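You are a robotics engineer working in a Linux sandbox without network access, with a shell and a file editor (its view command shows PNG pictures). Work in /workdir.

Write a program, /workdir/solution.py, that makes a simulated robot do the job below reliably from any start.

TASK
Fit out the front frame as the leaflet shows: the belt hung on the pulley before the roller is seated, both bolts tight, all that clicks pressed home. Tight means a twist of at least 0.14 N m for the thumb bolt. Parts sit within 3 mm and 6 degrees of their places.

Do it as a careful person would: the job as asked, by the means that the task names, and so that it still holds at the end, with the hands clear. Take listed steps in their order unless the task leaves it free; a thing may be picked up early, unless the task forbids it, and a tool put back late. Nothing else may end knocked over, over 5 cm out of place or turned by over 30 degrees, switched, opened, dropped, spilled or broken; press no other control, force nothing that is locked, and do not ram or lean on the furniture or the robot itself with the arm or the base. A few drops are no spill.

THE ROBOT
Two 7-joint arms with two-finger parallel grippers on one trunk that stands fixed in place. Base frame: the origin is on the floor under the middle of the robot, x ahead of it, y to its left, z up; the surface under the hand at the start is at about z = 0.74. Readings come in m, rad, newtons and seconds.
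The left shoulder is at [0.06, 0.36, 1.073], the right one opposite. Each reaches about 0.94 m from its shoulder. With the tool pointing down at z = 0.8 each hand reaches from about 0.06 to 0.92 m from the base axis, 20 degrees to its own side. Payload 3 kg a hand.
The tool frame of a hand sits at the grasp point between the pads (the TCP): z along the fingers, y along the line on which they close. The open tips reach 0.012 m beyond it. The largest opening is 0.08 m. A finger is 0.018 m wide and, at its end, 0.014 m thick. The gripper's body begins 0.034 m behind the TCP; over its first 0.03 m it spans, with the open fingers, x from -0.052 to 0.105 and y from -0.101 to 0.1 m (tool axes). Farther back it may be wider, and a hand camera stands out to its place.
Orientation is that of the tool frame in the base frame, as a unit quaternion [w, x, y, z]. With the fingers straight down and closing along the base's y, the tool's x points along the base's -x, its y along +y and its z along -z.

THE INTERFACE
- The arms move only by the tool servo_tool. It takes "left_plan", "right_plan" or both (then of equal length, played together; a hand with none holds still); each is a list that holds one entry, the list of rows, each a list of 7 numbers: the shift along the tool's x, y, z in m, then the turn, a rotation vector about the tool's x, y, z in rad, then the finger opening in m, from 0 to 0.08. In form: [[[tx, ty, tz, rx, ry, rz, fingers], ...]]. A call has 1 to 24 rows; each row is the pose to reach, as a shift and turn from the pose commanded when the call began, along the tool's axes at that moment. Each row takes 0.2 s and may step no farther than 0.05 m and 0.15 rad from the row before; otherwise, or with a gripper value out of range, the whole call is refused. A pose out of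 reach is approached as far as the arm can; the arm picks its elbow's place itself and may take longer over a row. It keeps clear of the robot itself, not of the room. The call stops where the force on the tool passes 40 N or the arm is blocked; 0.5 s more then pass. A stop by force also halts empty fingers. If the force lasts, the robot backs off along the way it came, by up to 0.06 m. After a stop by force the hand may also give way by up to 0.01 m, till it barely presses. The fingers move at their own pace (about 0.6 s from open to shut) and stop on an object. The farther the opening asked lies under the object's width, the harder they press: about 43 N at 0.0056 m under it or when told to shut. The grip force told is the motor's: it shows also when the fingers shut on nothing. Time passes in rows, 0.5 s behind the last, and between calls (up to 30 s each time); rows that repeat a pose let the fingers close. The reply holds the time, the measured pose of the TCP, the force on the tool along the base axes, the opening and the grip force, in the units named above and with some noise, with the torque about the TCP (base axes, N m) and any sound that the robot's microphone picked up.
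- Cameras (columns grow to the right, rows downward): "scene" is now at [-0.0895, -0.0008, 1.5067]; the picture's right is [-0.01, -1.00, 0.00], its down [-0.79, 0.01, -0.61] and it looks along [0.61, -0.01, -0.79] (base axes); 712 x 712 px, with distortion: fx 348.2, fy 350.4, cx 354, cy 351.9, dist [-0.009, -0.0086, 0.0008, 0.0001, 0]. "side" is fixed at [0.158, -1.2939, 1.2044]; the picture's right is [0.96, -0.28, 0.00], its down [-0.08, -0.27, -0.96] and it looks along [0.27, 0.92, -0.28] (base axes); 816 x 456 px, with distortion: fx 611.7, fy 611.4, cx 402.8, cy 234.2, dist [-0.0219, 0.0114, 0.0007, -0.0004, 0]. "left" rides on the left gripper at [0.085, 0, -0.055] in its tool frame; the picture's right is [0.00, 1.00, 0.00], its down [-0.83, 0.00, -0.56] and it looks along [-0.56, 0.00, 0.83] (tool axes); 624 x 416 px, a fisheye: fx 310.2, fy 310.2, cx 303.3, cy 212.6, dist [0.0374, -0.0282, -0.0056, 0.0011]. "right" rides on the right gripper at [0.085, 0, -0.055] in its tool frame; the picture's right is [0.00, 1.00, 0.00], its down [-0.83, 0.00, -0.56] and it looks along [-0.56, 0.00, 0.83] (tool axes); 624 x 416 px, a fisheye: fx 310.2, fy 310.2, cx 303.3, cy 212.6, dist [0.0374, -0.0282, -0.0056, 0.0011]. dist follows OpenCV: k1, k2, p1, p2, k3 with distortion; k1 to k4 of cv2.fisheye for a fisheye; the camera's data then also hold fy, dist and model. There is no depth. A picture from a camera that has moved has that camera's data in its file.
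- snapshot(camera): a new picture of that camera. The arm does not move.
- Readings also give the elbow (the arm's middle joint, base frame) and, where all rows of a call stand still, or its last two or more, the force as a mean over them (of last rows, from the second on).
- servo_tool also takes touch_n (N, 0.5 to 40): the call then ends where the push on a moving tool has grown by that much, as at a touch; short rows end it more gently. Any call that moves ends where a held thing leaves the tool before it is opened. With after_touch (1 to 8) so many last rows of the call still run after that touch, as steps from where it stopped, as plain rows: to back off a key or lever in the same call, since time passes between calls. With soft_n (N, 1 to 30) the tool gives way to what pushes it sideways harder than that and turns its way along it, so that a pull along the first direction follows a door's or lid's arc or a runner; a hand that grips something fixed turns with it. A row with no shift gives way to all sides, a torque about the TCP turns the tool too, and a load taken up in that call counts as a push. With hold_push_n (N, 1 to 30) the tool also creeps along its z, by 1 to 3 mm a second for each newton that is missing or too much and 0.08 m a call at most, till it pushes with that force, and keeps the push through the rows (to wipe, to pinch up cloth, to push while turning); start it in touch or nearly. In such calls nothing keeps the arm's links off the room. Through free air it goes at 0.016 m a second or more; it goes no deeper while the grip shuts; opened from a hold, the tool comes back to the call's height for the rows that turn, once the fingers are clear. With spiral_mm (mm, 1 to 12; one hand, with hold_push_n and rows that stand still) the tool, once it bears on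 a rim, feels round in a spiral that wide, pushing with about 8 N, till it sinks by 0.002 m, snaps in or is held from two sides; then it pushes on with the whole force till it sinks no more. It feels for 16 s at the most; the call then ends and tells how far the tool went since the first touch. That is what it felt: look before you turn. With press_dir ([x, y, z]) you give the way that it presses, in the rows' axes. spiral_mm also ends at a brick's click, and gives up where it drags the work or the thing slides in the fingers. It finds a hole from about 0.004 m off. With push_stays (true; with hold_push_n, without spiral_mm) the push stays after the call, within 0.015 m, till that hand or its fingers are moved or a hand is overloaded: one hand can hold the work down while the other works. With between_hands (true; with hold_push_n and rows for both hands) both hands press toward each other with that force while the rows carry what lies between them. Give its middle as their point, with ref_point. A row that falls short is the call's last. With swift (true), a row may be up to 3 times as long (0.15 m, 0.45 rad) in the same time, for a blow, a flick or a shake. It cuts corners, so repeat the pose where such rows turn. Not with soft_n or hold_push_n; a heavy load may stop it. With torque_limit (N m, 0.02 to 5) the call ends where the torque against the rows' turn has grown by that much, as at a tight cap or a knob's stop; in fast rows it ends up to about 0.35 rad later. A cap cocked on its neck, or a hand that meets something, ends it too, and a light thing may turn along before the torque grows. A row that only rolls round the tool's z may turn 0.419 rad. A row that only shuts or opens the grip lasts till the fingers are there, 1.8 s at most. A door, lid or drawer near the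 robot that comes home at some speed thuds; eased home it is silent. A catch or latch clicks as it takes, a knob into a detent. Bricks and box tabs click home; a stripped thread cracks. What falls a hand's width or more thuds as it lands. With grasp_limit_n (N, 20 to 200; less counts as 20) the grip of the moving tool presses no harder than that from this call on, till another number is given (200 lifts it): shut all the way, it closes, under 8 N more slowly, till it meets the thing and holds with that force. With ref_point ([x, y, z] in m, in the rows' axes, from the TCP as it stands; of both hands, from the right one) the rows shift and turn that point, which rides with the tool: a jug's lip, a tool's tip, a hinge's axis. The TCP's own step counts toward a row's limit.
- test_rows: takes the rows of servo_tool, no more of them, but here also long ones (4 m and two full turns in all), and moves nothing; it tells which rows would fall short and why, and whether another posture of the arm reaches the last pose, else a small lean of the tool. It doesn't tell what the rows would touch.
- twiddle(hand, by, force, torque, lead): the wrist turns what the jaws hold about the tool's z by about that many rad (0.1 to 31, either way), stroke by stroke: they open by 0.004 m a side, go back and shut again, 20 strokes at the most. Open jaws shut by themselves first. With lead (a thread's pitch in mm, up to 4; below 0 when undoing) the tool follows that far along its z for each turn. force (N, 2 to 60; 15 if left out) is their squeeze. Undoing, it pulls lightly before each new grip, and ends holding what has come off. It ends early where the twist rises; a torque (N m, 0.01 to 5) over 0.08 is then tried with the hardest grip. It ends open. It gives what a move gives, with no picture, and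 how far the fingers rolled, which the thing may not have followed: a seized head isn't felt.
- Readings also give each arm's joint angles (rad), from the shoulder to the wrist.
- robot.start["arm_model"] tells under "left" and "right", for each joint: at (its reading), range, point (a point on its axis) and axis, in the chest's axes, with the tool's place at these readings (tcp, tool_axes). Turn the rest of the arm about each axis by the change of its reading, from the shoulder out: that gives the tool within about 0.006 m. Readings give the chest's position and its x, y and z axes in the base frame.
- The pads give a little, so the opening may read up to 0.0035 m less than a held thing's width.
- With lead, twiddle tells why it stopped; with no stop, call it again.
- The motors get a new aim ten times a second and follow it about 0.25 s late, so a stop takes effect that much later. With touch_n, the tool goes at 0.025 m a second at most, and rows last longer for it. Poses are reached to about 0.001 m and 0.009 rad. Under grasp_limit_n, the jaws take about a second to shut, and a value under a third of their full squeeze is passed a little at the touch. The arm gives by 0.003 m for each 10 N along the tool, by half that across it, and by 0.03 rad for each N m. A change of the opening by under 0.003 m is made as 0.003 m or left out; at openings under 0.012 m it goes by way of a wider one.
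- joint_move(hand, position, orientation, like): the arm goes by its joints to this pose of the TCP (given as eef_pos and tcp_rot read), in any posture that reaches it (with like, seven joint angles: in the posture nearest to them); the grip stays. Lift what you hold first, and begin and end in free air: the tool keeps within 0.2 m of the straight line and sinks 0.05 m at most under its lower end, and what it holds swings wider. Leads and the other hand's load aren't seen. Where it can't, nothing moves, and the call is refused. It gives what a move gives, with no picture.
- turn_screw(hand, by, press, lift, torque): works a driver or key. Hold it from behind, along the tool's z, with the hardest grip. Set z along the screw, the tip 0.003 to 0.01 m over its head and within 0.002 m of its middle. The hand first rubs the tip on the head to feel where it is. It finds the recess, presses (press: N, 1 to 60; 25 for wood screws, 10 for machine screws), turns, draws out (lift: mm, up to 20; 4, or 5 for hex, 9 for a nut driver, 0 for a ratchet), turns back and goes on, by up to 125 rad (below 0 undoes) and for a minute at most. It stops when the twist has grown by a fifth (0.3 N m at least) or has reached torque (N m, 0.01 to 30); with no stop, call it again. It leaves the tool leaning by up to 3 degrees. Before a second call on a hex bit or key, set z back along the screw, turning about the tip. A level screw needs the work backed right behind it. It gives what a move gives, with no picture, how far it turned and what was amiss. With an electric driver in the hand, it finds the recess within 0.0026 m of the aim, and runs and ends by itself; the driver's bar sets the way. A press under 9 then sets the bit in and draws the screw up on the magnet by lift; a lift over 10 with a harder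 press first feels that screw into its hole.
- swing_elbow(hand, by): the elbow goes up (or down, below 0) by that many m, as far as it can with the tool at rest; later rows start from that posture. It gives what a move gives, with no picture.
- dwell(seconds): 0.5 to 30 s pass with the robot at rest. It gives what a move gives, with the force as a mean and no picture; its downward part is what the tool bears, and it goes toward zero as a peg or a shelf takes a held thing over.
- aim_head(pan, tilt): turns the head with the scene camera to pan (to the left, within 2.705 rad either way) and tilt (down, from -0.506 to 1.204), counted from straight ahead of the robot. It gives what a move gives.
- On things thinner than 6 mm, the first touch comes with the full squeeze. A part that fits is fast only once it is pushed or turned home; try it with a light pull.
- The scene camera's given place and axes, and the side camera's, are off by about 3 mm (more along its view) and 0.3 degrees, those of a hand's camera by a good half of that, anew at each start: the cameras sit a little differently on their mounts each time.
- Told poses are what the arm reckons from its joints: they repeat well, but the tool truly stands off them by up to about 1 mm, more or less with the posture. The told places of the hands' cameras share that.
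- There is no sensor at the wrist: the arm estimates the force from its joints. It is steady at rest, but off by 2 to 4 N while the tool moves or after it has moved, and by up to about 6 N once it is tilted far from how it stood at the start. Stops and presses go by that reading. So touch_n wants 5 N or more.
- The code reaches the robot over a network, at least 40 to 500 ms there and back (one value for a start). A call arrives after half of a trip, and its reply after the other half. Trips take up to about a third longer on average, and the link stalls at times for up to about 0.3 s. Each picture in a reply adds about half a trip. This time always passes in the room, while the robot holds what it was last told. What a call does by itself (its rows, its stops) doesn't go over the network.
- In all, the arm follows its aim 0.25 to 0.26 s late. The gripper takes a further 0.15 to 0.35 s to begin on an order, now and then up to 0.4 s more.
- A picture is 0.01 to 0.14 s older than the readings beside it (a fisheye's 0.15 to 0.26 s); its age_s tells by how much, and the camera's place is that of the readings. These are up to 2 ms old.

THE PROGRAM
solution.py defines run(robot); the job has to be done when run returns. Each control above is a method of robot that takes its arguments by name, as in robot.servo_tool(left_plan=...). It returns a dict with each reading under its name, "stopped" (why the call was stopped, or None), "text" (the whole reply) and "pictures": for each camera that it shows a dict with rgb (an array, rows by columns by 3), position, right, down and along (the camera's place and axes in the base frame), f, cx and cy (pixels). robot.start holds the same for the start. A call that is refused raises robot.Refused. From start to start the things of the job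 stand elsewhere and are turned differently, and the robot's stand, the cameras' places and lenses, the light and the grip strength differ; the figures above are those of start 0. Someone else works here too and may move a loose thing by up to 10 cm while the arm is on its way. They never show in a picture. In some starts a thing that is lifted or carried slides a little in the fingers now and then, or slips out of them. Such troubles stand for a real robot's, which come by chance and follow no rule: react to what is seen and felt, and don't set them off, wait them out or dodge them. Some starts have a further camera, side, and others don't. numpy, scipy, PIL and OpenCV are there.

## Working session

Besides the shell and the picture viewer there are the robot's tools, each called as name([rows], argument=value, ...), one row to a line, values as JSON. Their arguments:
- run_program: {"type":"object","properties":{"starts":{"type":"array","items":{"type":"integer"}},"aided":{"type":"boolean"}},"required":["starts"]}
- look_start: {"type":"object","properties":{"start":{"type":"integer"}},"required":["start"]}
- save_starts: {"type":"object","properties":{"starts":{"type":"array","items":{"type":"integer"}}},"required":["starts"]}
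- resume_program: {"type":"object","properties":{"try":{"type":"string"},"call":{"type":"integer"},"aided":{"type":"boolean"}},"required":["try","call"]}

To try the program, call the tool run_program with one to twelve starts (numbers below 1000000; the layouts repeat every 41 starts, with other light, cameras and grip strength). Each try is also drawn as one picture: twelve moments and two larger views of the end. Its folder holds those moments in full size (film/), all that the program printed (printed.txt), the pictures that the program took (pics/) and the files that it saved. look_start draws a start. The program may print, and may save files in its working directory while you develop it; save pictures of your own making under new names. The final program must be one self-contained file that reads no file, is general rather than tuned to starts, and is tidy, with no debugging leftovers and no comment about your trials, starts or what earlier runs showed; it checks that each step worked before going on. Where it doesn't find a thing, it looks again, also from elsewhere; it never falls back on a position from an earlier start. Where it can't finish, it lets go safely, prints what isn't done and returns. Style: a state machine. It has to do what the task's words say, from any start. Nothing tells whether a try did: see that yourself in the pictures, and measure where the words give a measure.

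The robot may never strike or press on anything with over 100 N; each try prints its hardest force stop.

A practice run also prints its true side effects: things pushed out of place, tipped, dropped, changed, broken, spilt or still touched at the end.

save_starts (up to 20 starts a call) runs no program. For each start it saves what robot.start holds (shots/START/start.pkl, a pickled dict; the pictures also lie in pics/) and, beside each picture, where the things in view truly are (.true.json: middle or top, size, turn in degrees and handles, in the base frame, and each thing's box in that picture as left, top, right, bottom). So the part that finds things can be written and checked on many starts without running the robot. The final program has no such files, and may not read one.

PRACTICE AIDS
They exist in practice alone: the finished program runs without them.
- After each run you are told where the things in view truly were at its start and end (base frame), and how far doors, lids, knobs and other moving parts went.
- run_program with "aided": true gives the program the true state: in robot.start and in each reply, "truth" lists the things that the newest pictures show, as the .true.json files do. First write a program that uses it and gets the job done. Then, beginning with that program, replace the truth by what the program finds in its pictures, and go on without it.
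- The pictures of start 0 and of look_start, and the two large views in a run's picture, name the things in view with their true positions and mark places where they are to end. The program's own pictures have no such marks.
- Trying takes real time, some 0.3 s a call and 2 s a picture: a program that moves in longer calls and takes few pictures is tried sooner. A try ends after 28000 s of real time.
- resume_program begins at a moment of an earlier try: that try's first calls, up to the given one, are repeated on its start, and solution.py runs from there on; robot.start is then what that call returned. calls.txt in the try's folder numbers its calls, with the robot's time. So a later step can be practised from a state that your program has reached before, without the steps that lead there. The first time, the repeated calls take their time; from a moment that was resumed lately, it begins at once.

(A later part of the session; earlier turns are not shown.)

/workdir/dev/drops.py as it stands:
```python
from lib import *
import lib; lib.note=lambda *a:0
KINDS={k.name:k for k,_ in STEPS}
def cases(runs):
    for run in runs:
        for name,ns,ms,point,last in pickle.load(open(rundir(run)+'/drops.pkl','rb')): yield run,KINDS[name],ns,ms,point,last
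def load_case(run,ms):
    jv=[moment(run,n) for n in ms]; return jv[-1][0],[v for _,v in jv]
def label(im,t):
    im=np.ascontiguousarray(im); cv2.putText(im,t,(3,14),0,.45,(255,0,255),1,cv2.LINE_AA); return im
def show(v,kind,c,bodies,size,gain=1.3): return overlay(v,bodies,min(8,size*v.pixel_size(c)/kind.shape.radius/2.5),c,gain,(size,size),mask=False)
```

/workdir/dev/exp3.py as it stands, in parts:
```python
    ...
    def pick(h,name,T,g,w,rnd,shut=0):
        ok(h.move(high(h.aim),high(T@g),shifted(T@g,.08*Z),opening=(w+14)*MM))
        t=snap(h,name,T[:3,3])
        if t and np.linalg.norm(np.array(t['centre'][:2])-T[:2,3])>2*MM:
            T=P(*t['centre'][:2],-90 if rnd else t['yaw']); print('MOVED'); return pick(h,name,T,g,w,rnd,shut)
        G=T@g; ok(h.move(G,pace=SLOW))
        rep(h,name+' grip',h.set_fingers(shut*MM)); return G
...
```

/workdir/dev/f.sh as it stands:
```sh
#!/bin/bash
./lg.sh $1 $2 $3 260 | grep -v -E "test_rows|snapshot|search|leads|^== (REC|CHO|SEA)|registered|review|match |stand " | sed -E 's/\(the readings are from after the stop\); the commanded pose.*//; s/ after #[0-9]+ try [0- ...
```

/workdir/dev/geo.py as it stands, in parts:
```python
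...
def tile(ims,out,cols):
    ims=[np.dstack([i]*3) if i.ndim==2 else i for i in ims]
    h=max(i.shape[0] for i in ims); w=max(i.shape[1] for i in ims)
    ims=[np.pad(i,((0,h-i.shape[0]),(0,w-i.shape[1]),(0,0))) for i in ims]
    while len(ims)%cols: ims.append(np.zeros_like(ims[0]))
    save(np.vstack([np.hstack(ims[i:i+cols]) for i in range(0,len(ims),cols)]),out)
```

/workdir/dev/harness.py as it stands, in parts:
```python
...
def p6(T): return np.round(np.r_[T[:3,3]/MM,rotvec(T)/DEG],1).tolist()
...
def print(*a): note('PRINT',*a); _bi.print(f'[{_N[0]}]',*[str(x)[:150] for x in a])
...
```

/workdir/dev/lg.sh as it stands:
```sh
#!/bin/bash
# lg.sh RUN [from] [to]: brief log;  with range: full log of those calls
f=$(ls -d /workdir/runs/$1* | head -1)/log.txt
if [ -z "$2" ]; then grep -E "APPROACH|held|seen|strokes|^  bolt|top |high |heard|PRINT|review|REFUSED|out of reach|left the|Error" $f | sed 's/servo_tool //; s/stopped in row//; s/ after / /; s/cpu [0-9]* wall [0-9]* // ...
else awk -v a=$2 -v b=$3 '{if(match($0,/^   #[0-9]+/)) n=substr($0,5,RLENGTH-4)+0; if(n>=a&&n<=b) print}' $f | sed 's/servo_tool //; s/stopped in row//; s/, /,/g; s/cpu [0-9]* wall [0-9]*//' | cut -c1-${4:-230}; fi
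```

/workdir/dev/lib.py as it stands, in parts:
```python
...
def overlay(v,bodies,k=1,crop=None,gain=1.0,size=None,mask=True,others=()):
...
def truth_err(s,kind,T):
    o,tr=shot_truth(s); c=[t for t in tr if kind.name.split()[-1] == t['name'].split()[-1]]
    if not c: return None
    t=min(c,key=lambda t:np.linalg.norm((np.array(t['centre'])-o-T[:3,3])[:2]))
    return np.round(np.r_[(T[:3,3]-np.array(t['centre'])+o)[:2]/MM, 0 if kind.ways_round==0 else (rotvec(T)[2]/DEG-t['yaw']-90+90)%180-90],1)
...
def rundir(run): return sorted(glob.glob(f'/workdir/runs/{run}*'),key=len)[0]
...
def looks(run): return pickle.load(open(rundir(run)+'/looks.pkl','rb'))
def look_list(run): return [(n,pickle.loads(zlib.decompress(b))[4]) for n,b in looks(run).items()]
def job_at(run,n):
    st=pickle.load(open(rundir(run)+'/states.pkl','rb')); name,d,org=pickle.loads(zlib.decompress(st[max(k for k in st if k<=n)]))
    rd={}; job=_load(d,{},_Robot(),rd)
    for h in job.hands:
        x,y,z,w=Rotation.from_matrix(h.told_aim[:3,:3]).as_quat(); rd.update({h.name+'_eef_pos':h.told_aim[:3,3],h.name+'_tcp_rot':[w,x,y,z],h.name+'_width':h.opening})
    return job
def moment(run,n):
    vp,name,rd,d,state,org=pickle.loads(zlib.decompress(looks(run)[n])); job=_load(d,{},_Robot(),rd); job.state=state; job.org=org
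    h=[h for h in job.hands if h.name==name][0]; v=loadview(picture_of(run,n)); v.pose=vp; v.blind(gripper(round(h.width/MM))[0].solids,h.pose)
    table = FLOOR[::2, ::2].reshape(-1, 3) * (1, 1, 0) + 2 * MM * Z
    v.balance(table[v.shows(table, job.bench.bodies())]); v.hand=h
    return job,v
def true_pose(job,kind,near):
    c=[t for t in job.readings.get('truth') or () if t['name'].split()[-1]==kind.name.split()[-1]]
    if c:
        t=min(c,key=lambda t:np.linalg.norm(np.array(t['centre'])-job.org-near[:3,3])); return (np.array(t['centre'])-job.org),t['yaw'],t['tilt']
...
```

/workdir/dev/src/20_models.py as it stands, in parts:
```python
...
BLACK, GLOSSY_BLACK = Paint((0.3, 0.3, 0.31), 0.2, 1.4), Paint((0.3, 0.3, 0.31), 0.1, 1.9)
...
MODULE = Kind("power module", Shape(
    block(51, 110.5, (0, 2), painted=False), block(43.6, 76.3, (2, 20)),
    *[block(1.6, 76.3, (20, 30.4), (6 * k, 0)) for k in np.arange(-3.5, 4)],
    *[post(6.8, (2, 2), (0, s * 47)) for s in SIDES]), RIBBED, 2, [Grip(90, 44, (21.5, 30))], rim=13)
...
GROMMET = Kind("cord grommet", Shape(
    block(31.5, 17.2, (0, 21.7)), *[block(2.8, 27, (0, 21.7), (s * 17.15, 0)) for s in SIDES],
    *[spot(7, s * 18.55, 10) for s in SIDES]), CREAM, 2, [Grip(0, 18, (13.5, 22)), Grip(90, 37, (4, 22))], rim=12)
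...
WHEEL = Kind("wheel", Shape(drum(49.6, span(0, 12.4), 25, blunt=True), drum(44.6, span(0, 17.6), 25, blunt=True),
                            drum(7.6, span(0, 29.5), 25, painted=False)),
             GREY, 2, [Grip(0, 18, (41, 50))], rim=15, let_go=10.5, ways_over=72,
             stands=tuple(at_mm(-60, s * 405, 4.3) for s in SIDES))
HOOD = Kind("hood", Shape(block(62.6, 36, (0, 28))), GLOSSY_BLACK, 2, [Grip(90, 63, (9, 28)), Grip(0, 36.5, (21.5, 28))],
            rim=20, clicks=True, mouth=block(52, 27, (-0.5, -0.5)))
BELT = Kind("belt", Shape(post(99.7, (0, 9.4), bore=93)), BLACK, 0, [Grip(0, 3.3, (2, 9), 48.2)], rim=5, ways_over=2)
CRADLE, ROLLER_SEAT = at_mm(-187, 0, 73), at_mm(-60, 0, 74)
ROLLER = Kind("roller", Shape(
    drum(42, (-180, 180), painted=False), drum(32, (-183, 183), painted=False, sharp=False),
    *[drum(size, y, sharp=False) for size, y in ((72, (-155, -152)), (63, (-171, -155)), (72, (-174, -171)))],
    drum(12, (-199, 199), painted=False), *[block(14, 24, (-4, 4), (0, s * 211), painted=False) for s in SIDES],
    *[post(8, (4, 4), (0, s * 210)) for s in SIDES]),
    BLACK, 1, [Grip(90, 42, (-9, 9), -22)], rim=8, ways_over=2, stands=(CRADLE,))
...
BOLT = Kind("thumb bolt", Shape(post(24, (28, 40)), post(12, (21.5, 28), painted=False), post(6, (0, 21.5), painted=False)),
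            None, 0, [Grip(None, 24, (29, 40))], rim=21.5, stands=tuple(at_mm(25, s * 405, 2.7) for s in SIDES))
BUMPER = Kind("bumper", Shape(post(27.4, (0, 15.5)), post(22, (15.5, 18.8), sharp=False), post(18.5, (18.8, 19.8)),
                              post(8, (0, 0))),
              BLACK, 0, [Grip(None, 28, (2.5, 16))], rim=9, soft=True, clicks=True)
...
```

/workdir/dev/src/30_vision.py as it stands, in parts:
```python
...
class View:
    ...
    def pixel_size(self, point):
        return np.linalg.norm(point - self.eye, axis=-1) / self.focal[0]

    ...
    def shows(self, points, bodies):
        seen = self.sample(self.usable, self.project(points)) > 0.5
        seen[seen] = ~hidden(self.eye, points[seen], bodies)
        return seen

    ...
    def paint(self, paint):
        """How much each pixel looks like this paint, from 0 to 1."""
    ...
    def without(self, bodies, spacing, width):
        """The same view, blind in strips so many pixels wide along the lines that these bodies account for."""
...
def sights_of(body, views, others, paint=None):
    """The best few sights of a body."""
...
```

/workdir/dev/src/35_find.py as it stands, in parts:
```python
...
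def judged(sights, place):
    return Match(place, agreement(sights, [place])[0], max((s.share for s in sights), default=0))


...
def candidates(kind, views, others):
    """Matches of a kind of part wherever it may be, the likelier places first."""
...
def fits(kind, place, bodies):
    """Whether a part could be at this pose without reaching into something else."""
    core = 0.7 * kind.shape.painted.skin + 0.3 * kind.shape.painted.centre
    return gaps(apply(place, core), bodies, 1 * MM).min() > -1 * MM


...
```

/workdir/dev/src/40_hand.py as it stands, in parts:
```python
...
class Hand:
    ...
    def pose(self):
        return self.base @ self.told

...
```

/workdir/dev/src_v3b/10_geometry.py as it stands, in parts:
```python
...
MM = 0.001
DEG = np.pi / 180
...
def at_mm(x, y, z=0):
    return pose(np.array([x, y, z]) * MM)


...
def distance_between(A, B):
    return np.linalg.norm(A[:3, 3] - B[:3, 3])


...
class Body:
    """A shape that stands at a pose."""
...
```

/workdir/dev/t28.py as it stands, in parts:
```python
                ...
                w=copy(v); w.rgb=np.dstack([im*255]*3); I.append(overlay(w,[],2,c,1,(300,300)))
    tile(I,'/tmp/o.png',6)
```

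```bash
cd /workdir/dev; cat > t37.py <<'EOF'
from drops import *
ims=[]
for run,n0 in ('035_start30',405),('035_start31',394):
    ns=[n for n,s in look_list(run) if n>n0][:2]
    for n in ns:
        job,v=moment(run,n); ims.append(label(overlay(v,[],1,mask=False),f'{run} {n}'))
        print(run,n,true_pose(job,BOLT,at_mm(25,-405)))
run='035_start37'
vs=[moment(run,n) for n,s in look_list(run)[:8] if s=='SEARCH']
b=Body(HOOD.shape,pose((-.027,.295,0),-10*DEG*Z))
vs=sorted([v for _,v in vs if v.shows(b.centre[None],[])[0]],key=lambda v:v.pixel_size(b.centre))
for v in vs[:1]: ims+=[overlay(v,[],1,mask=False),np.repeat((255*v.paint(GLOSSY_BLACK)).astype(np.uint8)[::-1,::-1,None],3,2)]
tile(ims,'/tmp/o.png',2)
EOF
OMP_NUM_THREADS=1 python t37.py; ./f.sh 035_start30 402 409 150;  ./f.sh 035_start31 392 398 150; grep -E "stand thumb" /workdir/runs/035_start31/log.txt | head -12 | tail -8
```

```text
035_start30 409 (array([0.03, 0.41, 0.02]), -90.0, 0)
035_start30 412 (array([0.03, 0.41, 0.02]), -90.0, 0)
035_start31 398 (array([0.03, 0.41, 0.02]), -90.0, 0)
035_start31 401 (array([0.03, 0.41, 0.02]), -90.0, 0)
#402 right r20 tn8 p=[24.7,-404.9,43.7] F=[1,1,1] w=36.3 g=0 
#403 right r6 p=[24.7,-404.9,43.7] F=[1,0,1] w=23.8 g=45 
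== CARRY thumb bolt 
#404 right r6 p=[25,-404.7,68.3] F=[0,-1,-3] w=23.8 g=44 
#405 right r16 p=[20.3,-379.9,95.3] F=[0,-2,-2] w=0 g=31  4: the held thing left the tool; the commanded pose is now the measured one
PRINT thumb bolt,carry:  4: the held thing left the tool; the commanded pose is now the measured one
#406 right r6 p=[20.3,-379.8,95.4] F=[0,-2,-3] w=36 g=0 
#408 right r7 p=[9.4,-389.1,194.9] F=[0,0,-1] w=79.9 g=0 

#392 right r20 tn8 p=[24.8,-404.7,43.9] F=[0,2,2] w=35.7 g=0 
#393 right r6 p=[24.8,-404.8,43.9] F=[0,2,2] w=23.8 g=27 
== CARRY thumb bolt 
#394 right r6 p=[24.4,-405.1,69.2] F=[0,1,1] w=0 g=21  5: the held thing left the tool; the commanded pose is now the measured one
PRINT thumb bolt,carry:  5: the held thing left the tool; the commanded pose is now the measured one
#395 right r6 p=[24.5,-405.2,69.2] F=[0,0,1] w=36 g=0 
#397 right r8 p=[110.2,-389.7,194.5] F=[2,0,2] w=79.6 g=0 

  stand thumb bolt [25.6, 405.1, 2.7, 0.0, -0.0, 0.0] 1.45 1.00
  stand thumb bolt [24.3, -404.7, 2.7, -0.0, 0.0, 0.0] 1.60 0.96
  stand thumb bolt [24.3, -404.7, 2.7, -0.0, 0.0, 0.0] 1.60 0.96
```

View /tmp/o.png

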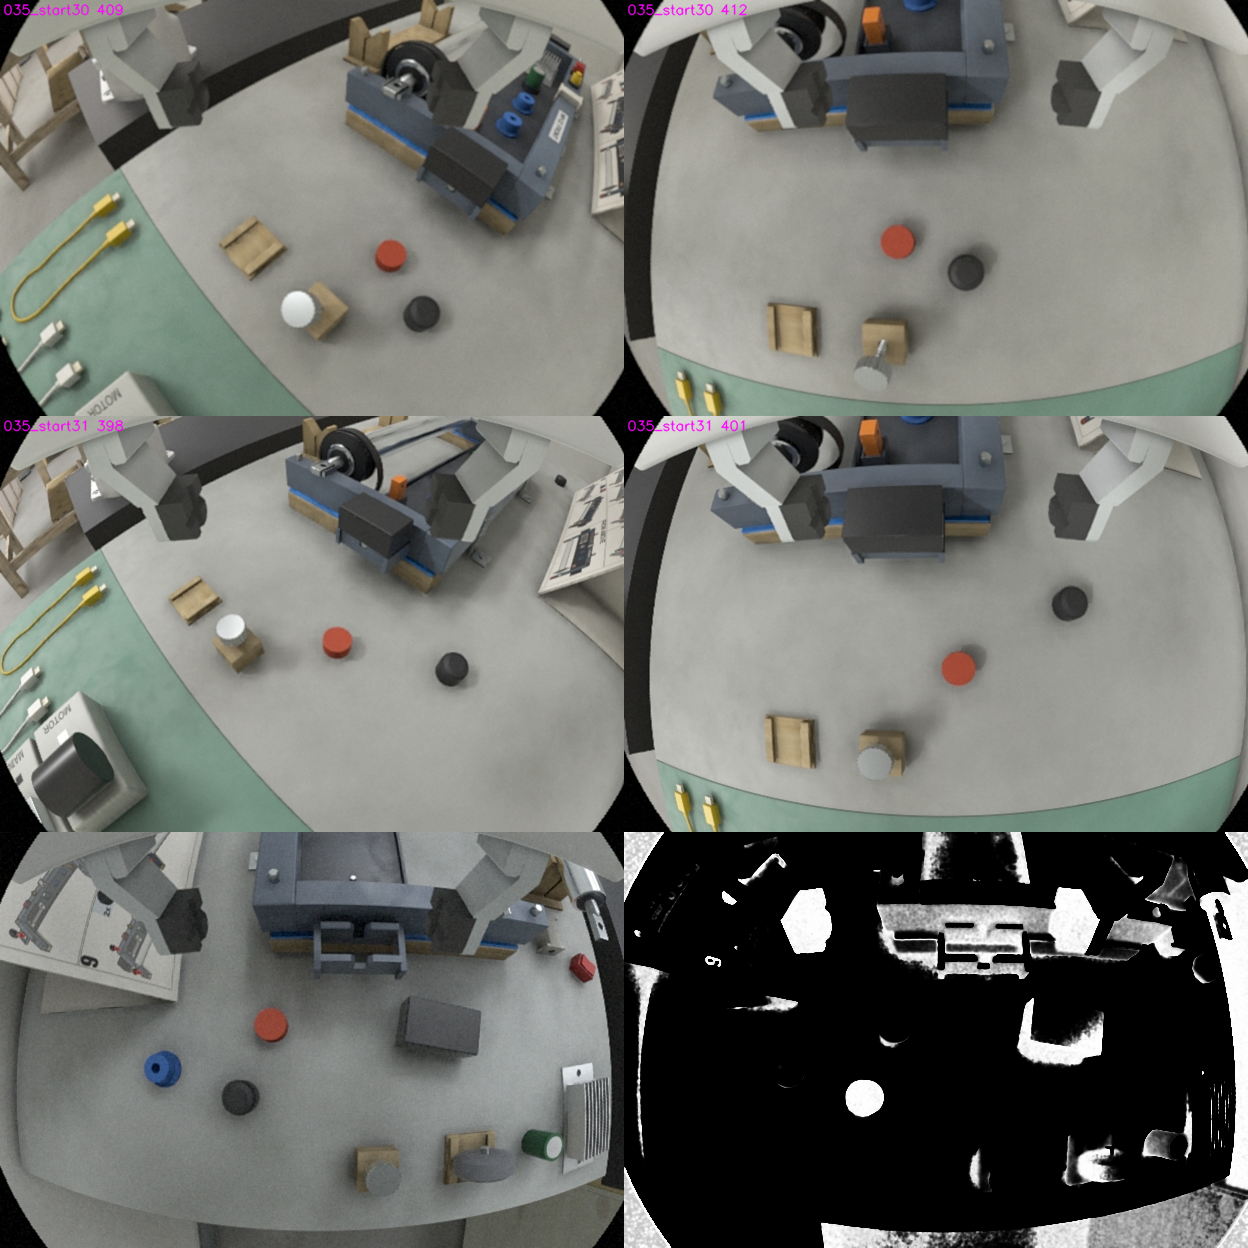

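```bash
cd /workdir/dev; cat > t36.py <<'EOF'
from drops import *
for run in sorted(os.path.basename(d) for p in sys.argv[1:] for d in glob.glob(f'/workdir/runs/{p}*')):
    for l in open(rundir(run)+'/log.txt'):
        if l.startswith('== THREAD'):
            n=int(l.split('#')[1].split()[0]); L=looks(run); m=max(k for k in L if k<n)
            a,b=(pickle.loads(zlib.decompress(L[k]))[2] for k in (m,n)); job=job_at(run,n); T=job.transfer.pick.way[0]
            if b['right_eef_pos'][0]<.4: print(run[:3],run[9:],'pick',(T[:2,3]/MM).round(),'z',T[:2,2],'x',T[:2,0],np.array(a['right_joint angles']).round(1),'->',np.array(b['right_joint angles'])[4:].round(1))
T=job.transfer.put.way[0]; print('put z',T[:3,2],'x',T[:3,0])
EOF
OMP_NUM_THREADS=1 python t36.py 029 032 035
cat > t38.py <<'EOF'
from drops import *
from multiprocessing import Pool
def one(run):
    out=[]; s=int(run.split('start')[1]); ns=[]
    for n,st in look_list(run):
        if st!='SEARCH': break
        ns.append(n)
    jv=[moment(run,n) for n in ns]; job=jv[0][0]; views=[v for _,v in jv]; oth=job.bench.fixtures+[Body(ROLLER.shape,CRADLE)]+[Body(k.shape,T) for k in (WHEEL,BOLT) for T in k.stands]
    bare=[v.without(oth,1*MM,5) for v in views]; done=job_at(run,ns[-1]+1)
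    for kind in HOOD,BUMPER,GROMMET,MODULE,BELT:
        for m in candidates(kind,views,oth):
            if m.score<.6 or not fits(kind,m.pose,oth): continue
            e=truth_err(s,kind,m.pose); b=Body(kind.shape,m.pose)
            other=any(p.kind is not kind and p.pose is not None and distance_between(p.pose,m.pose)<.03 for p in done.bench.pieces)
            out.append((run,kind.name,bool(np.hypot(*e[:2])<5),other,m.score,m.share,judged(sights_of(b,bare,oth,kind.paint),m.pose).score,judged(sights_of(b,bare,oth),m.pose).score,p6(m.pose)[:2]))
    return out
runs=sorted(os.path.basename(d) for p in ('029','031','032','035') for d in glob.glob(f'/workdir/runs/{p}*'))
with Pool(2) as p: R=sum(p.map(one,runs,1),[])
pickle.dump(R,open('/tmp/t38.pkl','wb'))
EOF
time OMP_NUM_THREADS=1 python t38.py
```

```text
029 15 pick [-200. -429.] z [-0.68  0.18] x [-0.68  0.18] [-1.9 -1.1  1.8  2.6  0.8  1.6 -0.8] -> [ 1.5  1.2 -3. ]
029 17 pick [-182. -417.] z [-0.68  0.18] x [-0.68  0.18] [-0.6  0.2  0.3  2.6 -0.1  1.1  0.1] -> [ 1.3  0.8 -2.9]
029 19 pick [-191. -417.] z [-0.68  0.18] x [-0.68  0.18] [-0.2  0.2 -0.1  2.6  0.   1.1 -0. ] -> [ 1.3  0.8 -3. ]
029 20 pick [-186. -452.] z [-0.68  0.18] x [-0.68  0.18] [-2.  -1.2  1.8  2.5  0.8  1.6 -0.9] -> [ 1.5  1.2 -3. ]
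032 22 pick [-176. -399.] z [-0.61  0.35] x [-0.61  0.35] [-1.2  0.3  0.8  2.6 -0.   1.1  0.3] -> [-0.5  0.3 -1.8]
032 23 pick [-171. -422.] z [-0.68  0.18] x [-0.68  0.18] [-2.1 -0.7  1.9  2.5  0.6  1.4 -0.6] -> [ 1.4  0.9 -3. ]
032 24 pick [-204. -405.] z [-0.68  0.18] x [-0.68  0.18] [-0.3  0.1  0.1  2.7 -0.   1.1  0. ] -> [ 1.3  0.8 -3. ]
032 25 pick [-164. -449.] z [-0.71  0.  ] x [-0.71 -0.  ] [ 0.9  0.5 -1.1  2.5  0.3  1.2 -0.5] -> [ 1.3  0.9 -3. ]
032 26 pick [-187. -424.] z [-0.68  0.18] x [-0.68  0.18] [-1.9 -1.1  1.8  2.5  0.8  1.5 -0.8] -> [ 1.5  1.1 -3. ]
032 28 pick [-201. -438.] z [-0.68  0.18] x [-0.68  0.18] [-1.4  0.3  1.   2.6 -0.3  1.2  0.2] -> [ 1.3  0.8 -3. ]
035 29 pick [-202. -417.] z [-0.68  0.18] x [-0.68  0.18] [-1.3  0.3  0.9  2.6 -0.2  1.1  0.2] -> [-0.6  0.3 -1.7]
035 30 pick [-182. -456.] z [-0.68  0.18] x [-0.68  0.18] [-2.3 -0.5  2.   2.5  0.4  1.2 -0.5] -> [ 1.3  0.9 -3. ]
035 31 pick [-178. -406.] z [-0.68  0.18] x [-0.68  0.18] [-0.   0.2 -0.2  2.6  0.1  1.1 -0. ] -> [ 1.3  0.8 -3. ]
035 35 pick [-191. -425.] z [-0.68  0.18] x [-0.68  0.18] [-0.3  0.2  0.   2.6 -0.   1.1 -0. ] -> [ 1.3  0.8 -2.9]
035 36 pick [-177. -432.] z [-0.68  0.18] x [-0.68  0.18] [-1.3  0.4  0.9  2.6 -0.3  1.2  0.2] -> [-1.3  0.7 -1.3]
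035 37 pick [-174. -455.] z [-0.61  0.35] x [-0.61  0.35] [ 0.3  0.3 -0.7  2.5  0.2  1.2 -0.1] -> [ 1.3  0.8 -3. ]
put z [ 0.07  0.71 -0.7 ] x [ 0.07 -0.71 -0.7 ]
real	2m41.777s
user	4m56.723s
sys	0m4.487s
```

```bash
cd /workdir/dev; wc -l src/*; cat src/60_job.py
```

```text
   325 src/10_geometry.py
   218 src/20_models.py
   279 src/30_vision.py
   287 src/35_find.py
   255 src/40_hand.py
   203 src/45_bench.py
   388 src/50_plan.py
   446 src/60_job.py
  2401 total


# ------------------------------------------------------------------ the job

ATTEMPTS = 20                   # for each step
REPLANS, MOST_HITCHES = 25, 2   # for each transfer
HEAD_AIMS = [(0, 0.9), (0, 0.7), (0.3, 0.8), (-0.3, 0.8)]
BOLT_TWIST, BOLT_SWEEP, BOLT_WINDINGS = 0.14, 84 * DEG, 24      # N m; one stroke; the most pairs of strokes in one go


class State(Enum):
    ORIENT = auto()
    SEARCH = auto()
    EXAMINE = auto()
    CHOOSE = auto()
    APPROACH = auto()
    GRASP = auto()
    SLIDE = auto()
    REHANG = auto()
    CARRY = auto()
    LOWER = auto()
    THREAD = auto()
    TIGHTEN = auto()
    RELEASE = auto()
    INSPECT = auto()
    PRESS = auto()
    ADVANCE = auto()
    RECOVER = auto()
    FINISH = auto()
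    END = auto()


class Job:
    """The state machine. Each state is a method that returns the next state."""

    def __init__(self, robot):
        self.robot, self.readings = robot, dict(robot.start)
        self.bench, self.hands, self.transfer = Bench(), [], Transfer()
        self.roller, self.belt = self.bench.roller, self.bench.belt
        self.steps, self.attempts = list(STEPS), 0
        self.hunt = self.lead = None
        self.holding = self.tight = self.jammed = False

    def run(self, state=State.ORIENT):
        while state is not State.END:
            mark(self, state)  #DBG
            try:
                state = getattr(self, state.name.lower())()
            except (Hindered, self.robot.Refused) as trouble:
                print(f"{self.kind.name}, {state.name.lower()}: {trouble}")
                state = State.END if state is State.FINISH else State.RECOVER

    @property
    def kind(self):
        return self.steps[0][0]

    @property
    def seat(self):
        return hanging_belt(self.roller.pose) if self.kind is BELT else self.steps[0][1]

    @property
    def hand(self):
        return self.transfer.hand

    @property
    def piece(self):
        return self.transfer.piece

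    @property
    def held(self):
        """The piece in the fingers."""
        return Body(self.piece.kind.shape, self.hand.pose @ inverse(self.transfer.hold))

    def way_to(self, hand, end):
        return route(hand, hand.aim, end, self.bench.bodies(), [self.transfer.load] if self.holding and hand is self.hand else [])

    def clear_for(self, hand):
        """Get both hands into free air, and all but this one to rest. A cramped arm goes there as well."""
        for other in self.hands:
            other.back_out()
            if other.cramped or other is not hand and distance_between(other.aim, other.rest) > 30 * MM:
                other.retire(self.way_to(other, other.rest))

    def travel(self, hand, end):
        """Bring a hand to a pose, the other one out of its way first."""
        self.clear_for(hand)
        hand.move(*self.way_to(hand, end), pace=CARRY if self.holding else FAST)

    def look_from(self, options):
        """A view from the first of some hands and tool poses that can be got to, if any can."""
        bodies = self.bench.bodies()
        for hand, tool in options:
            if room([tool], FULL_OPENING, bodies) > 10 * MM and arm_room(hand, tool, bodies) > 0:
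                self.clear_for(hand)
                if hand.reaches(self.way_to(hand, tool)):
                    hand.opening = FULL_OPENING
                    self.travel(hand, tool)
                    return self.bench.look(hand)
        return None

    def look_at(self, piece, tool=None):
        """Match a piece in a view from a tool pose; the roller is looked at from over its end."""
        hand = self.hand
        hand.opening = FULL_OPENING
        self.travel(hand, shifted(OVER_ROLLER_END, piece.pose[:3, 3] * (1, 1, 0)) if piece.kind is ROLLER else tool)
        view = self.bench.look(hand)
        match = locate(piece.kind, piece.pose, [view], self.bench.bodies(piece), 5 * MM)
        note("  seen", p6(inverse(piece.pose) @ match.pose), match.score, match.share)  #DBG
        self.bench.review(view, piece)
        return match

    def within_reach(self, transfer):
        """Whether the arm can make the whole transfer. If not, the end that is to blame is ruled out."""
        hand, pick, put, bodies = transfer.hand, transfer.pick.way, transfer.put.way, self.bench.bodies(transfer.piece)
        self.clear_for(hand)
        there, over = route(hand, hand.aim, pick[-1], bodies), route(hand, pick[-1], put[-1], bodies, [transfer.load])
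        if hand.reaches([*there, pick[0], *over, put[0]]):
            return True
        hand.rule_out(pick[0] if hand.reaches([put[-1], put[0]]) else put[0])
        return False

    def tool_at(self, goal):
        """The tool pose at which the piece, held as it is, stands at a goal, with the least turn."""
        tools = [goal @ turn @ self.transfer.hold for turn in self.piece.kind.turns]
        return min(tools, key=lambda tool: angle_between(tool, self.hand.aim))

    def doubt(self, piece, near=None):
        """Have a close look at how a piece lies, where it is thought to be or near some other pose."""
        piece.pose = next(place for place in (near, piece.pose, piece.last) if place is not None)
        self.lead = piece, apply(piece.pose, piece.kind.shape.painted.centre)
        self.bench.lose(piece)
        return State.EXAMINE

    def set_down(self):
        """Lower what is held onto whatever is under it, and let go."""
        hand = self.hand
        hand.way_out = [hand.aim]
        hand.feel(shifted(hand.aim, -hand.aim[2, 3] * Z), pace=5 * MM)
        hand.set_fingers(hand.width + 8 * MM)

    # -------------------------------------------------------------- states

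    def orient(self):
        """Move the hands out of the head camera's sight, and find the frame and the leaflet with it."""
        self.hands = [Hand(self.robot, side, self.readings, pose(TABLE_HEIGHT * Z)) for side in SIDES]
        for hand in self.hands:
            hand.move(shifted(hand.aim, max(hand.rest[2, 3] - hand.aim[2, 3], 0) * Z), hand.rest)
            hand.easy_joints = hand.joints
        for pan, tilt in HEAD_AIMS:
            view = View(self.robot.snapshot(camera="scene")["pictures"]["scene"])
            camera = Camera(find_frame(view), spread_of((3, 3, 5), 0.3))
            camera.register(view, [])
            note("  frame", p6(camera.bench), view.frame_score)  #DBG
            if view.frame_score > NO_MATCH:
                for hand in self.hands:
                    hand.expect(camera.bench)
                leaflet = nudge(LEAFLET, find_leaflet(view), [view], self.bench.bodies(), 42 * MM, 12 * DEG)
                self.bench.fixtures.append(Body(LEAFLET_STAND, leaflet))
                note("  leaflet", p6(leaflet))  #DBG
                return State.SEARCH
            self.robot.aim_head(pan=pan, tilt=tilt)
        return State.FINISH

    def search(self):
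        """Look for the missing pieces from one more place."""
        self.hunt = self.hunt or Hunt(self.bench)
        view = not self.hunt.over and self.look_from(lookouts(self.hands, self.hunt.spots, self.hunt.worth, self.bench.bodies()))
        if not view:
            self.hunt = None
            self.attempts += 0 if any(piece.kind is self.kind for piece in self.bench.loose) else ATTEMPTS // 2
            return State.CHOOSE
        self.hunt.take(view)
        self.lead = self.hunt.next_lead()
        return State.EXAMINE if self.lead else State.SEARCH

    def examine(self):
        """Look at a place from all round, and find how the piece lies there if it does."""
        (piece, point), views, bodies = self.lead, [], self.bench.bodies()
        for _ in range(3):
            views.append(self.look_from(close_ups(self.hands, point, piece.kind.shape.radius, views, bodies)))
            if not views[-1]:
                return State.SEARCH
        if piece is self.roller:
            match = locate_roller(views, bodies)
        else:
            match = locate_fallen(piece.kind, point, views, bodies, piece.last, piece.fell)
        if piece.kind is self.kind not in (BELT, ROLLER) and np.linalg.norm((point - self.seat[:3, 3])[:2]) < 30 * MM:
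            seated = locate_seated(self.kind, self.seat, views, bodies)
            note("  seated", p6(inverse(self.seat) @ seated.pose), seated.score, seated.share, "or", match.score)  #DBG
            match = seated if seated.score > match.score - 0.05 else match
        note("  examined", piece.kind.name, p6(match.pose), "centre", (apply(match.pose, piece.kind.shape.centre) / MM).round(), "tilt", tilt_of(match.pose) / DEG, match.score, match.share)  #DBG
        if match.score < WEAK_MATCH or match.share < 0.4:
            return State.SEARCH
        piece.pose = match.pose
        if piece is self.roller and self.belt.pose is None and self.belt.last is not None:
            self.steps = [(BELT, None)] * self.belt.fitted + self.steps
            self.belt.fitted = False
            return self.doubt(self.belt, hanging_belt(piece.pose))
        return State.SEARCH

    def choose(self):
        """Plan the next transfer that the step needs."""
        self.attempts, self.transfer = self.attempts + 1, Transfer()
        if self.attempts > ATTEMPTS:
            return State.FINISH
        pieces = [piece for piece in self.bench.loose if piece.kind is self.kind]
        if not pieces or any(not p.sought or p.kind is ROLLER for p in self.bench.missing):
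            return State.SEARCH
        piece = min(pieces, key=lambda p: distance_between(p.pose, self.seat))
        if self.kind is BELT and in_groove(piece.pose, self.seat):
            self.transfer.piece = piece
            return State.ADVANCE
        if self.kind not in (BELT, ROLLER) and in_seat(self.kind, piece.pose, self.seat) and not self.jammed:
            hand = min(self.hands, key=lambda hand: hand.strain(tool_pose(self.seat[:3, 3])) - hand.clicked)
            self.transfer = Transfer(hand=hand, piece=piece)
            return State.PRESS
        for _ in range(REPLANS):
            transfer = plan_step(self.hands, self.bench, piece, self.seat)
            if not transfer.hand:
                break
            if self.within_reach(transfer):
                self.transfer = transfer
                return State.APPROACH
        print(f"{self.kind.name}: no way to take it")
        self.attempts += 3
        self.clear_for(None)
        for hand in self.hands:
            hand.failed_at = []
        return self.doubt(piece)

    def approach(self):
        """Go over the piece and see that it still lies as planned."""
        piece, pick = self.piece, self.transfer.pick
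        match = self.look_at(piece, pick.way[-1])
        if match.absent:
            self.bench.lose(piece)
        elif match.share > 0.3:
            pick.way = [match.pose @ inverse(piece.pose) @ tool for tool in pick.way]
            self.bench.lay(piece, match.pose)
        if not all(p.sought for p in self.bench.missing):
            return State.SEARCH
        return State.GRASP if room(pick.way, pick.opening, self.bench.bodies(piece)) > 0.8 * MM else State.CHOOSE

    def grasp(self):
        """Come down round the piece and close on it."""
        hand, piece, transfer = self.hand, self.piece, self.transfer
        way, hand.opening = transfer.pick.way, transfer.pick.opening
        if piece.kind is ROLLER:
            self.travel(hand, way[-1])
        self.bench.lose(piece)
        hand.failed_at.append(way[0])
        if hand.enter(way, 5 * MM):
            raise Hindered("the hand met something on its way down")
        hand.set_fingers(transfer.width - 3 * MM if piece.kind.soft else 0)
        if not hand.grips(transfer.width) or (hand.width > transfer.width + 3 * MM and not transfer.aside):
            raise Hindered(f"the fingers closed to {hand.width / MM:.0f} mm")
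        hand.failed_at.pop()
        self.holding, self.jammed = True, False
        hand.way_out = [*way[:-1], shifted(way[-1], (LIFT - HOVER) * Z)]
        if piece.kind is BELT and round_roller(piece.last, self.roller.pose):
            return State.REHANG
        return State.SLIDE if piece.kind is ROLLER and in_line(piece.last, transfer.goal) else State.CARRY

    def slide(self):
        """Move the roller along its own length, just off what it rests on."""
        hand, tool = self.hand, self.tool_at(self.transfer.goal)
        hand.move(shifted(hand.aim, 4 * MM * Z), shifted(tool, 4 * MM * Z), tool, pace=5 * MM)
        hand.way_out = [shifted(tool, HOVER * Z)]
        return State.RELEASE

    def rehang(self):
        """Raise the belt till it is evenly round the roller, move it along to the groove and lower it."""
        hand, tool = self.hand, self.transfer.put.way[0]
        rise = apply(self.transfer.goal - self.held.pose, BELT.shape.centre) * (1, 0, 1) + BELT_SAG * Z
        hand.feel(shifted(hand.aim, rise), shifted(tool, BELT_SAG * Z), tool, newtons=2 * TOUCH)
        hand.way_out = [shifted(hand.aim, HOVER * Z)]
        return State.RELEASE

    def carry(self):
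        """Bring the piece near its goal, and see how it sits in the fingers."""
        hand, kind, transfer = self.hand, self.piece.kind, self.transfer
        self.travel(hand, transfer.put.way[-1])
        if not hand.grips(transfer.width):
            raise Hindered("it has left the fingers")
        if kind is not ROLLER:
            view = self.bench.look(hand, [self.held])
            transfer.hold = inverse(locate_held(kind, self.held.pose, hand.pose, view, self.bench.bodies()).pose) @ hand.pose
        tool, planned = self.tool_at(transfer.goal), transfer.put.way[0]
        if not transfer.aside and (angle_between(tool, planned) > 8 * DEG
                                   or room([tool], hand.width, self.bench.bodies()) < -1.5 * MM):
            raise Hindered("it has slid too far in the fingers")
        return State.THREAD if kind is BELT and not transfer.aside else State.LOWER

    def lower(self):
        """Lower the piece till it touches, feel round for its seat if it bears on the rim, and push it in."""
        def on_rim():
            note("  high", (hand.pose[2, 3] - tool[2, 3]) / MM)  #DBG
            return hand.pose[2, 3] - tool[2, 3] > min(kind.rim - 3.5, 9.5) * MM

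        hand, kind, transfer = self.hand, self.piece.kind, self.transfer
        tool, dropped_in = self.tool_at(transfer.goal), kind.let_go and not transfer.aside
        above = shifted(tool, (hand.aim - tool)[2, 3] * Z - 6 * MM * Z)
        for radius_mm in 4, 7:
            hand.move(above, pace=SLOW)
            hand.clicked, hand.way_out = False, [shifted(tool, 50 * MM * Z)]
            touched = hand.feel(shifted(tool, 0 if dropped_in else -4 * MM * Z))
            if transfer.aside and kind is not BOLT:
                return State.RELEASE
            if touched and on_rim() and not hand.feel_round(radius_mm):
                continue
            if not kind.stands:
                hand.push_down(14 if kind is MODULE else FIRM_PUSH)
            if hand.clicked or not on_rim() and np.linalg.norm((hand.pose - tool)[:2, 3]) < 8 * MM:
                return State.TIGHTEN if kind is BOLT and not transfer.aside else State.RELEASE
        raise Hindered("it does not sink into its seat")

    def thread(self):
        """Thread the belt onto the pulley."""
        hand, way = self.hand, belt_way(self.transfer.goal, self.transfer.hold)
        if hand.enter(way, 3 * MM) and distance_between(hand.pose, way[0]) > 5 * MM:
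            raise Hindered("it caught on its way")
        hand.way_out = [hand.aim @ pose(-back * MM * Z) for back in (8, 16, 70)]
        return State.RELEASE

    def tighten(self):
        """Turn the bolt in short strokes, which keep the fingers off the roller, until it keeps bearing the twist asked."""
        hand, twists, self.tight = self.hand, [], False
        head = apply(self.held.pose if self.holding else self.seat, BOLT.shape.high * Z)
        middle = min((tool_pose(np.r_[head[:2], self.seat[2, 3] + 40 * MM], side * 90 * DEG) for side in SIDES),
                     key=hand.strain)
        end = middle @ pose(turn=BOLT_SWEEP / 2 * Z)
        if self.holding:
            hand.move(shifted(end, (hand.pose - end)[2, 3] * Z), pace=SLOW)
        else:
            self.travel(hand, shifted(end, 40 * MM * Z))
        hand.set_fingers(BOLT.grips[0].width * MM + 7 * MM)
        self.holding, hand.way_out = False, [shifted(end, 50 * MM * Z)]
        self.bench.lay(self.piece, self.seat)
        while not self.tight and len(twists) < BOLT_WINDINGS:
            twists.append(hand.wind(end, BOLT_SWEEP))
            self.tight = sum(twists[-4:]) / 4 > BOLT_TWIST
        hand.back_out()
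        return State.PRESS

    def release(self):
        hand, piece, transfer = self.hand, self.piece, self.transfer
        hand.set_fingers(transfer.put.opening + max(hand.width - transfer.width, 3 * MM * piece.kind.soft))
        self.holding = False
        self.bench.lay(piece, transfer.goal if transfer.aside else self.seat)
        hand.back_out()
        if piece.kind in (BELT, ROLLER):
            return State.INSPECT
        return self.doubt(piece) if transfer.aside else State.ADVANCE if hand.clicked and piece.kind.clicks else State.PRESS

    def inspect(self):
        """See that the roller has stayed where it was put, and then the belt if that has been handled."""
        roller = self.roller
        match = self.look_at(roller)
        if match.score < FAIR_MATCH:
            return self.doubt(roller)
        astray = distance_between(match.pose, roller.pose) > 0.7 * MM
        self.bench.lay(roller, match.pose)
        if self.piece is not roller:
            return self.doubt(self.piece)
        if self.belt.pose is None and self.kind is BELT:
            return self.doubt(self.belt, self.seat)
        return State.CHOOSE if astray or self.transfer.aside else State.ADVANCE

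    def press(self):
        """Press the piece home with the shut fingers; how deep they get tells whether it is seated."""
        hand, kind, top = self.hand, self.kind, apply(self.seat, self.kind.shape.high * Z)
        tool = press_access(hand, top, self.bench.bodies(self.piece)).way[0]
        hand.opening = 0
        self.travel(hand, shifted(tool, (kind.rim + 4) * MM * Z))
        hand.way_out = [shifted(tool, 40 * MM * Z)]
        touched = hand.feel(shifted(tool, -10 * MM * Z))
        note("  top", (hand.pose[2, 3] - tool[2, 3]) / MM)  #DBG
        for newtons in (FIRM_PUSH, HARD_PUSH) if touched and kind is not BOLT else ():
            hand.push_down(newtons)
            if hand.clicked or not kind.clicks:
                break
        proud = hand.pose[2, 3] - tool[2, 3]
        note("  top", proud / MM)  #DBG
        hand.back_out()
        if kind is BOLT and touched and proud < 10 * MM and not (self.tight and proud < 2 * MM):
            self.attempts += 4
            return State.TIGHTEN if self.attempts <= ATTEMPTS else State.FINISH
        if hand.clicked if kind.clicks else -4 * MM < proud < 2.5 * MM:
            return State.ADVANCE
        print(f"{kind.name}: not home")
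        self.jammed = True
        return self.doubt(self.piece)

    def advance(self):
        self.piece.fitted = True
        if len(self.steps) == 1:
            return State.FINISH
        self.steps, self.attempts, self.tight, self.jammed = self.steps[1:], 0, False, False
        for hand in self.hands:
            hand.failed_at, hand.clicked = [], False
        if self.kind is BELT and self.belt.fitted:
            self.belt.fitted = False
            return self.doubt(self.belt)
        return State.CHOOSE

    def recover(self):
        """Set down what is still in the fingers, so as to take it anew; or else open them and start the step again."""
        hand, transfer = self.hand, self.transfer
        self.attempts += 1
        if self.attempts > ATTEMPTS + 2 or not self.bench.found:
            return State.FINISH
        if self.holding and hand.grips(transfer.width):
            if transfer.aside:
                hand.rule_out(transfer.put.way[0])
            transfer.hitches += 1
            if transfer.hitches <= MOST_HITCHES:
                rest = plan_rest(self.hands, transfer, self.held, self.bench.bodies())
                self.transfer = rest if rest.hand else transfer
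                return State.CARRY
            self.set_down()
        if self.holding:
            self.piece.last, self.piece.fell, self.holding = self.held.pose, True, False
        if hand and self.piece.pose is not None:
            return self.doubt(self.piece)
        if hand:
            hand.set_fingers(transfer.pick.opening)
            if self.piece is self.roller:
                return self.doubt(self.roller, blend(self.roller.last, blend(CRADLE, ROLLER_SEAT, 0.5), 0.6))
            if distance_between(self.piece.last, transfer.goal) < 45 * MM:
                self.lead = self.piece, apply(transfer.goal, self.piece.kind.shape.painted.centre)
                return State.EXAMINE
        return State.CHOOSE

    def finish(self):
        """Say what is left, set down what is held, and take the hands clear."""
        left = [piece.kind.name for piece in self.bench.pieces if not piece.fitted]
        print("Not done: " + ", ".join(left) if left else "All parts are fitted.")
        if self.holding:
            self.set_down()
        if self.bench.found:
            self.clear_for(None)
        return State.END


def run(robot):
    Job(robot).run()
```

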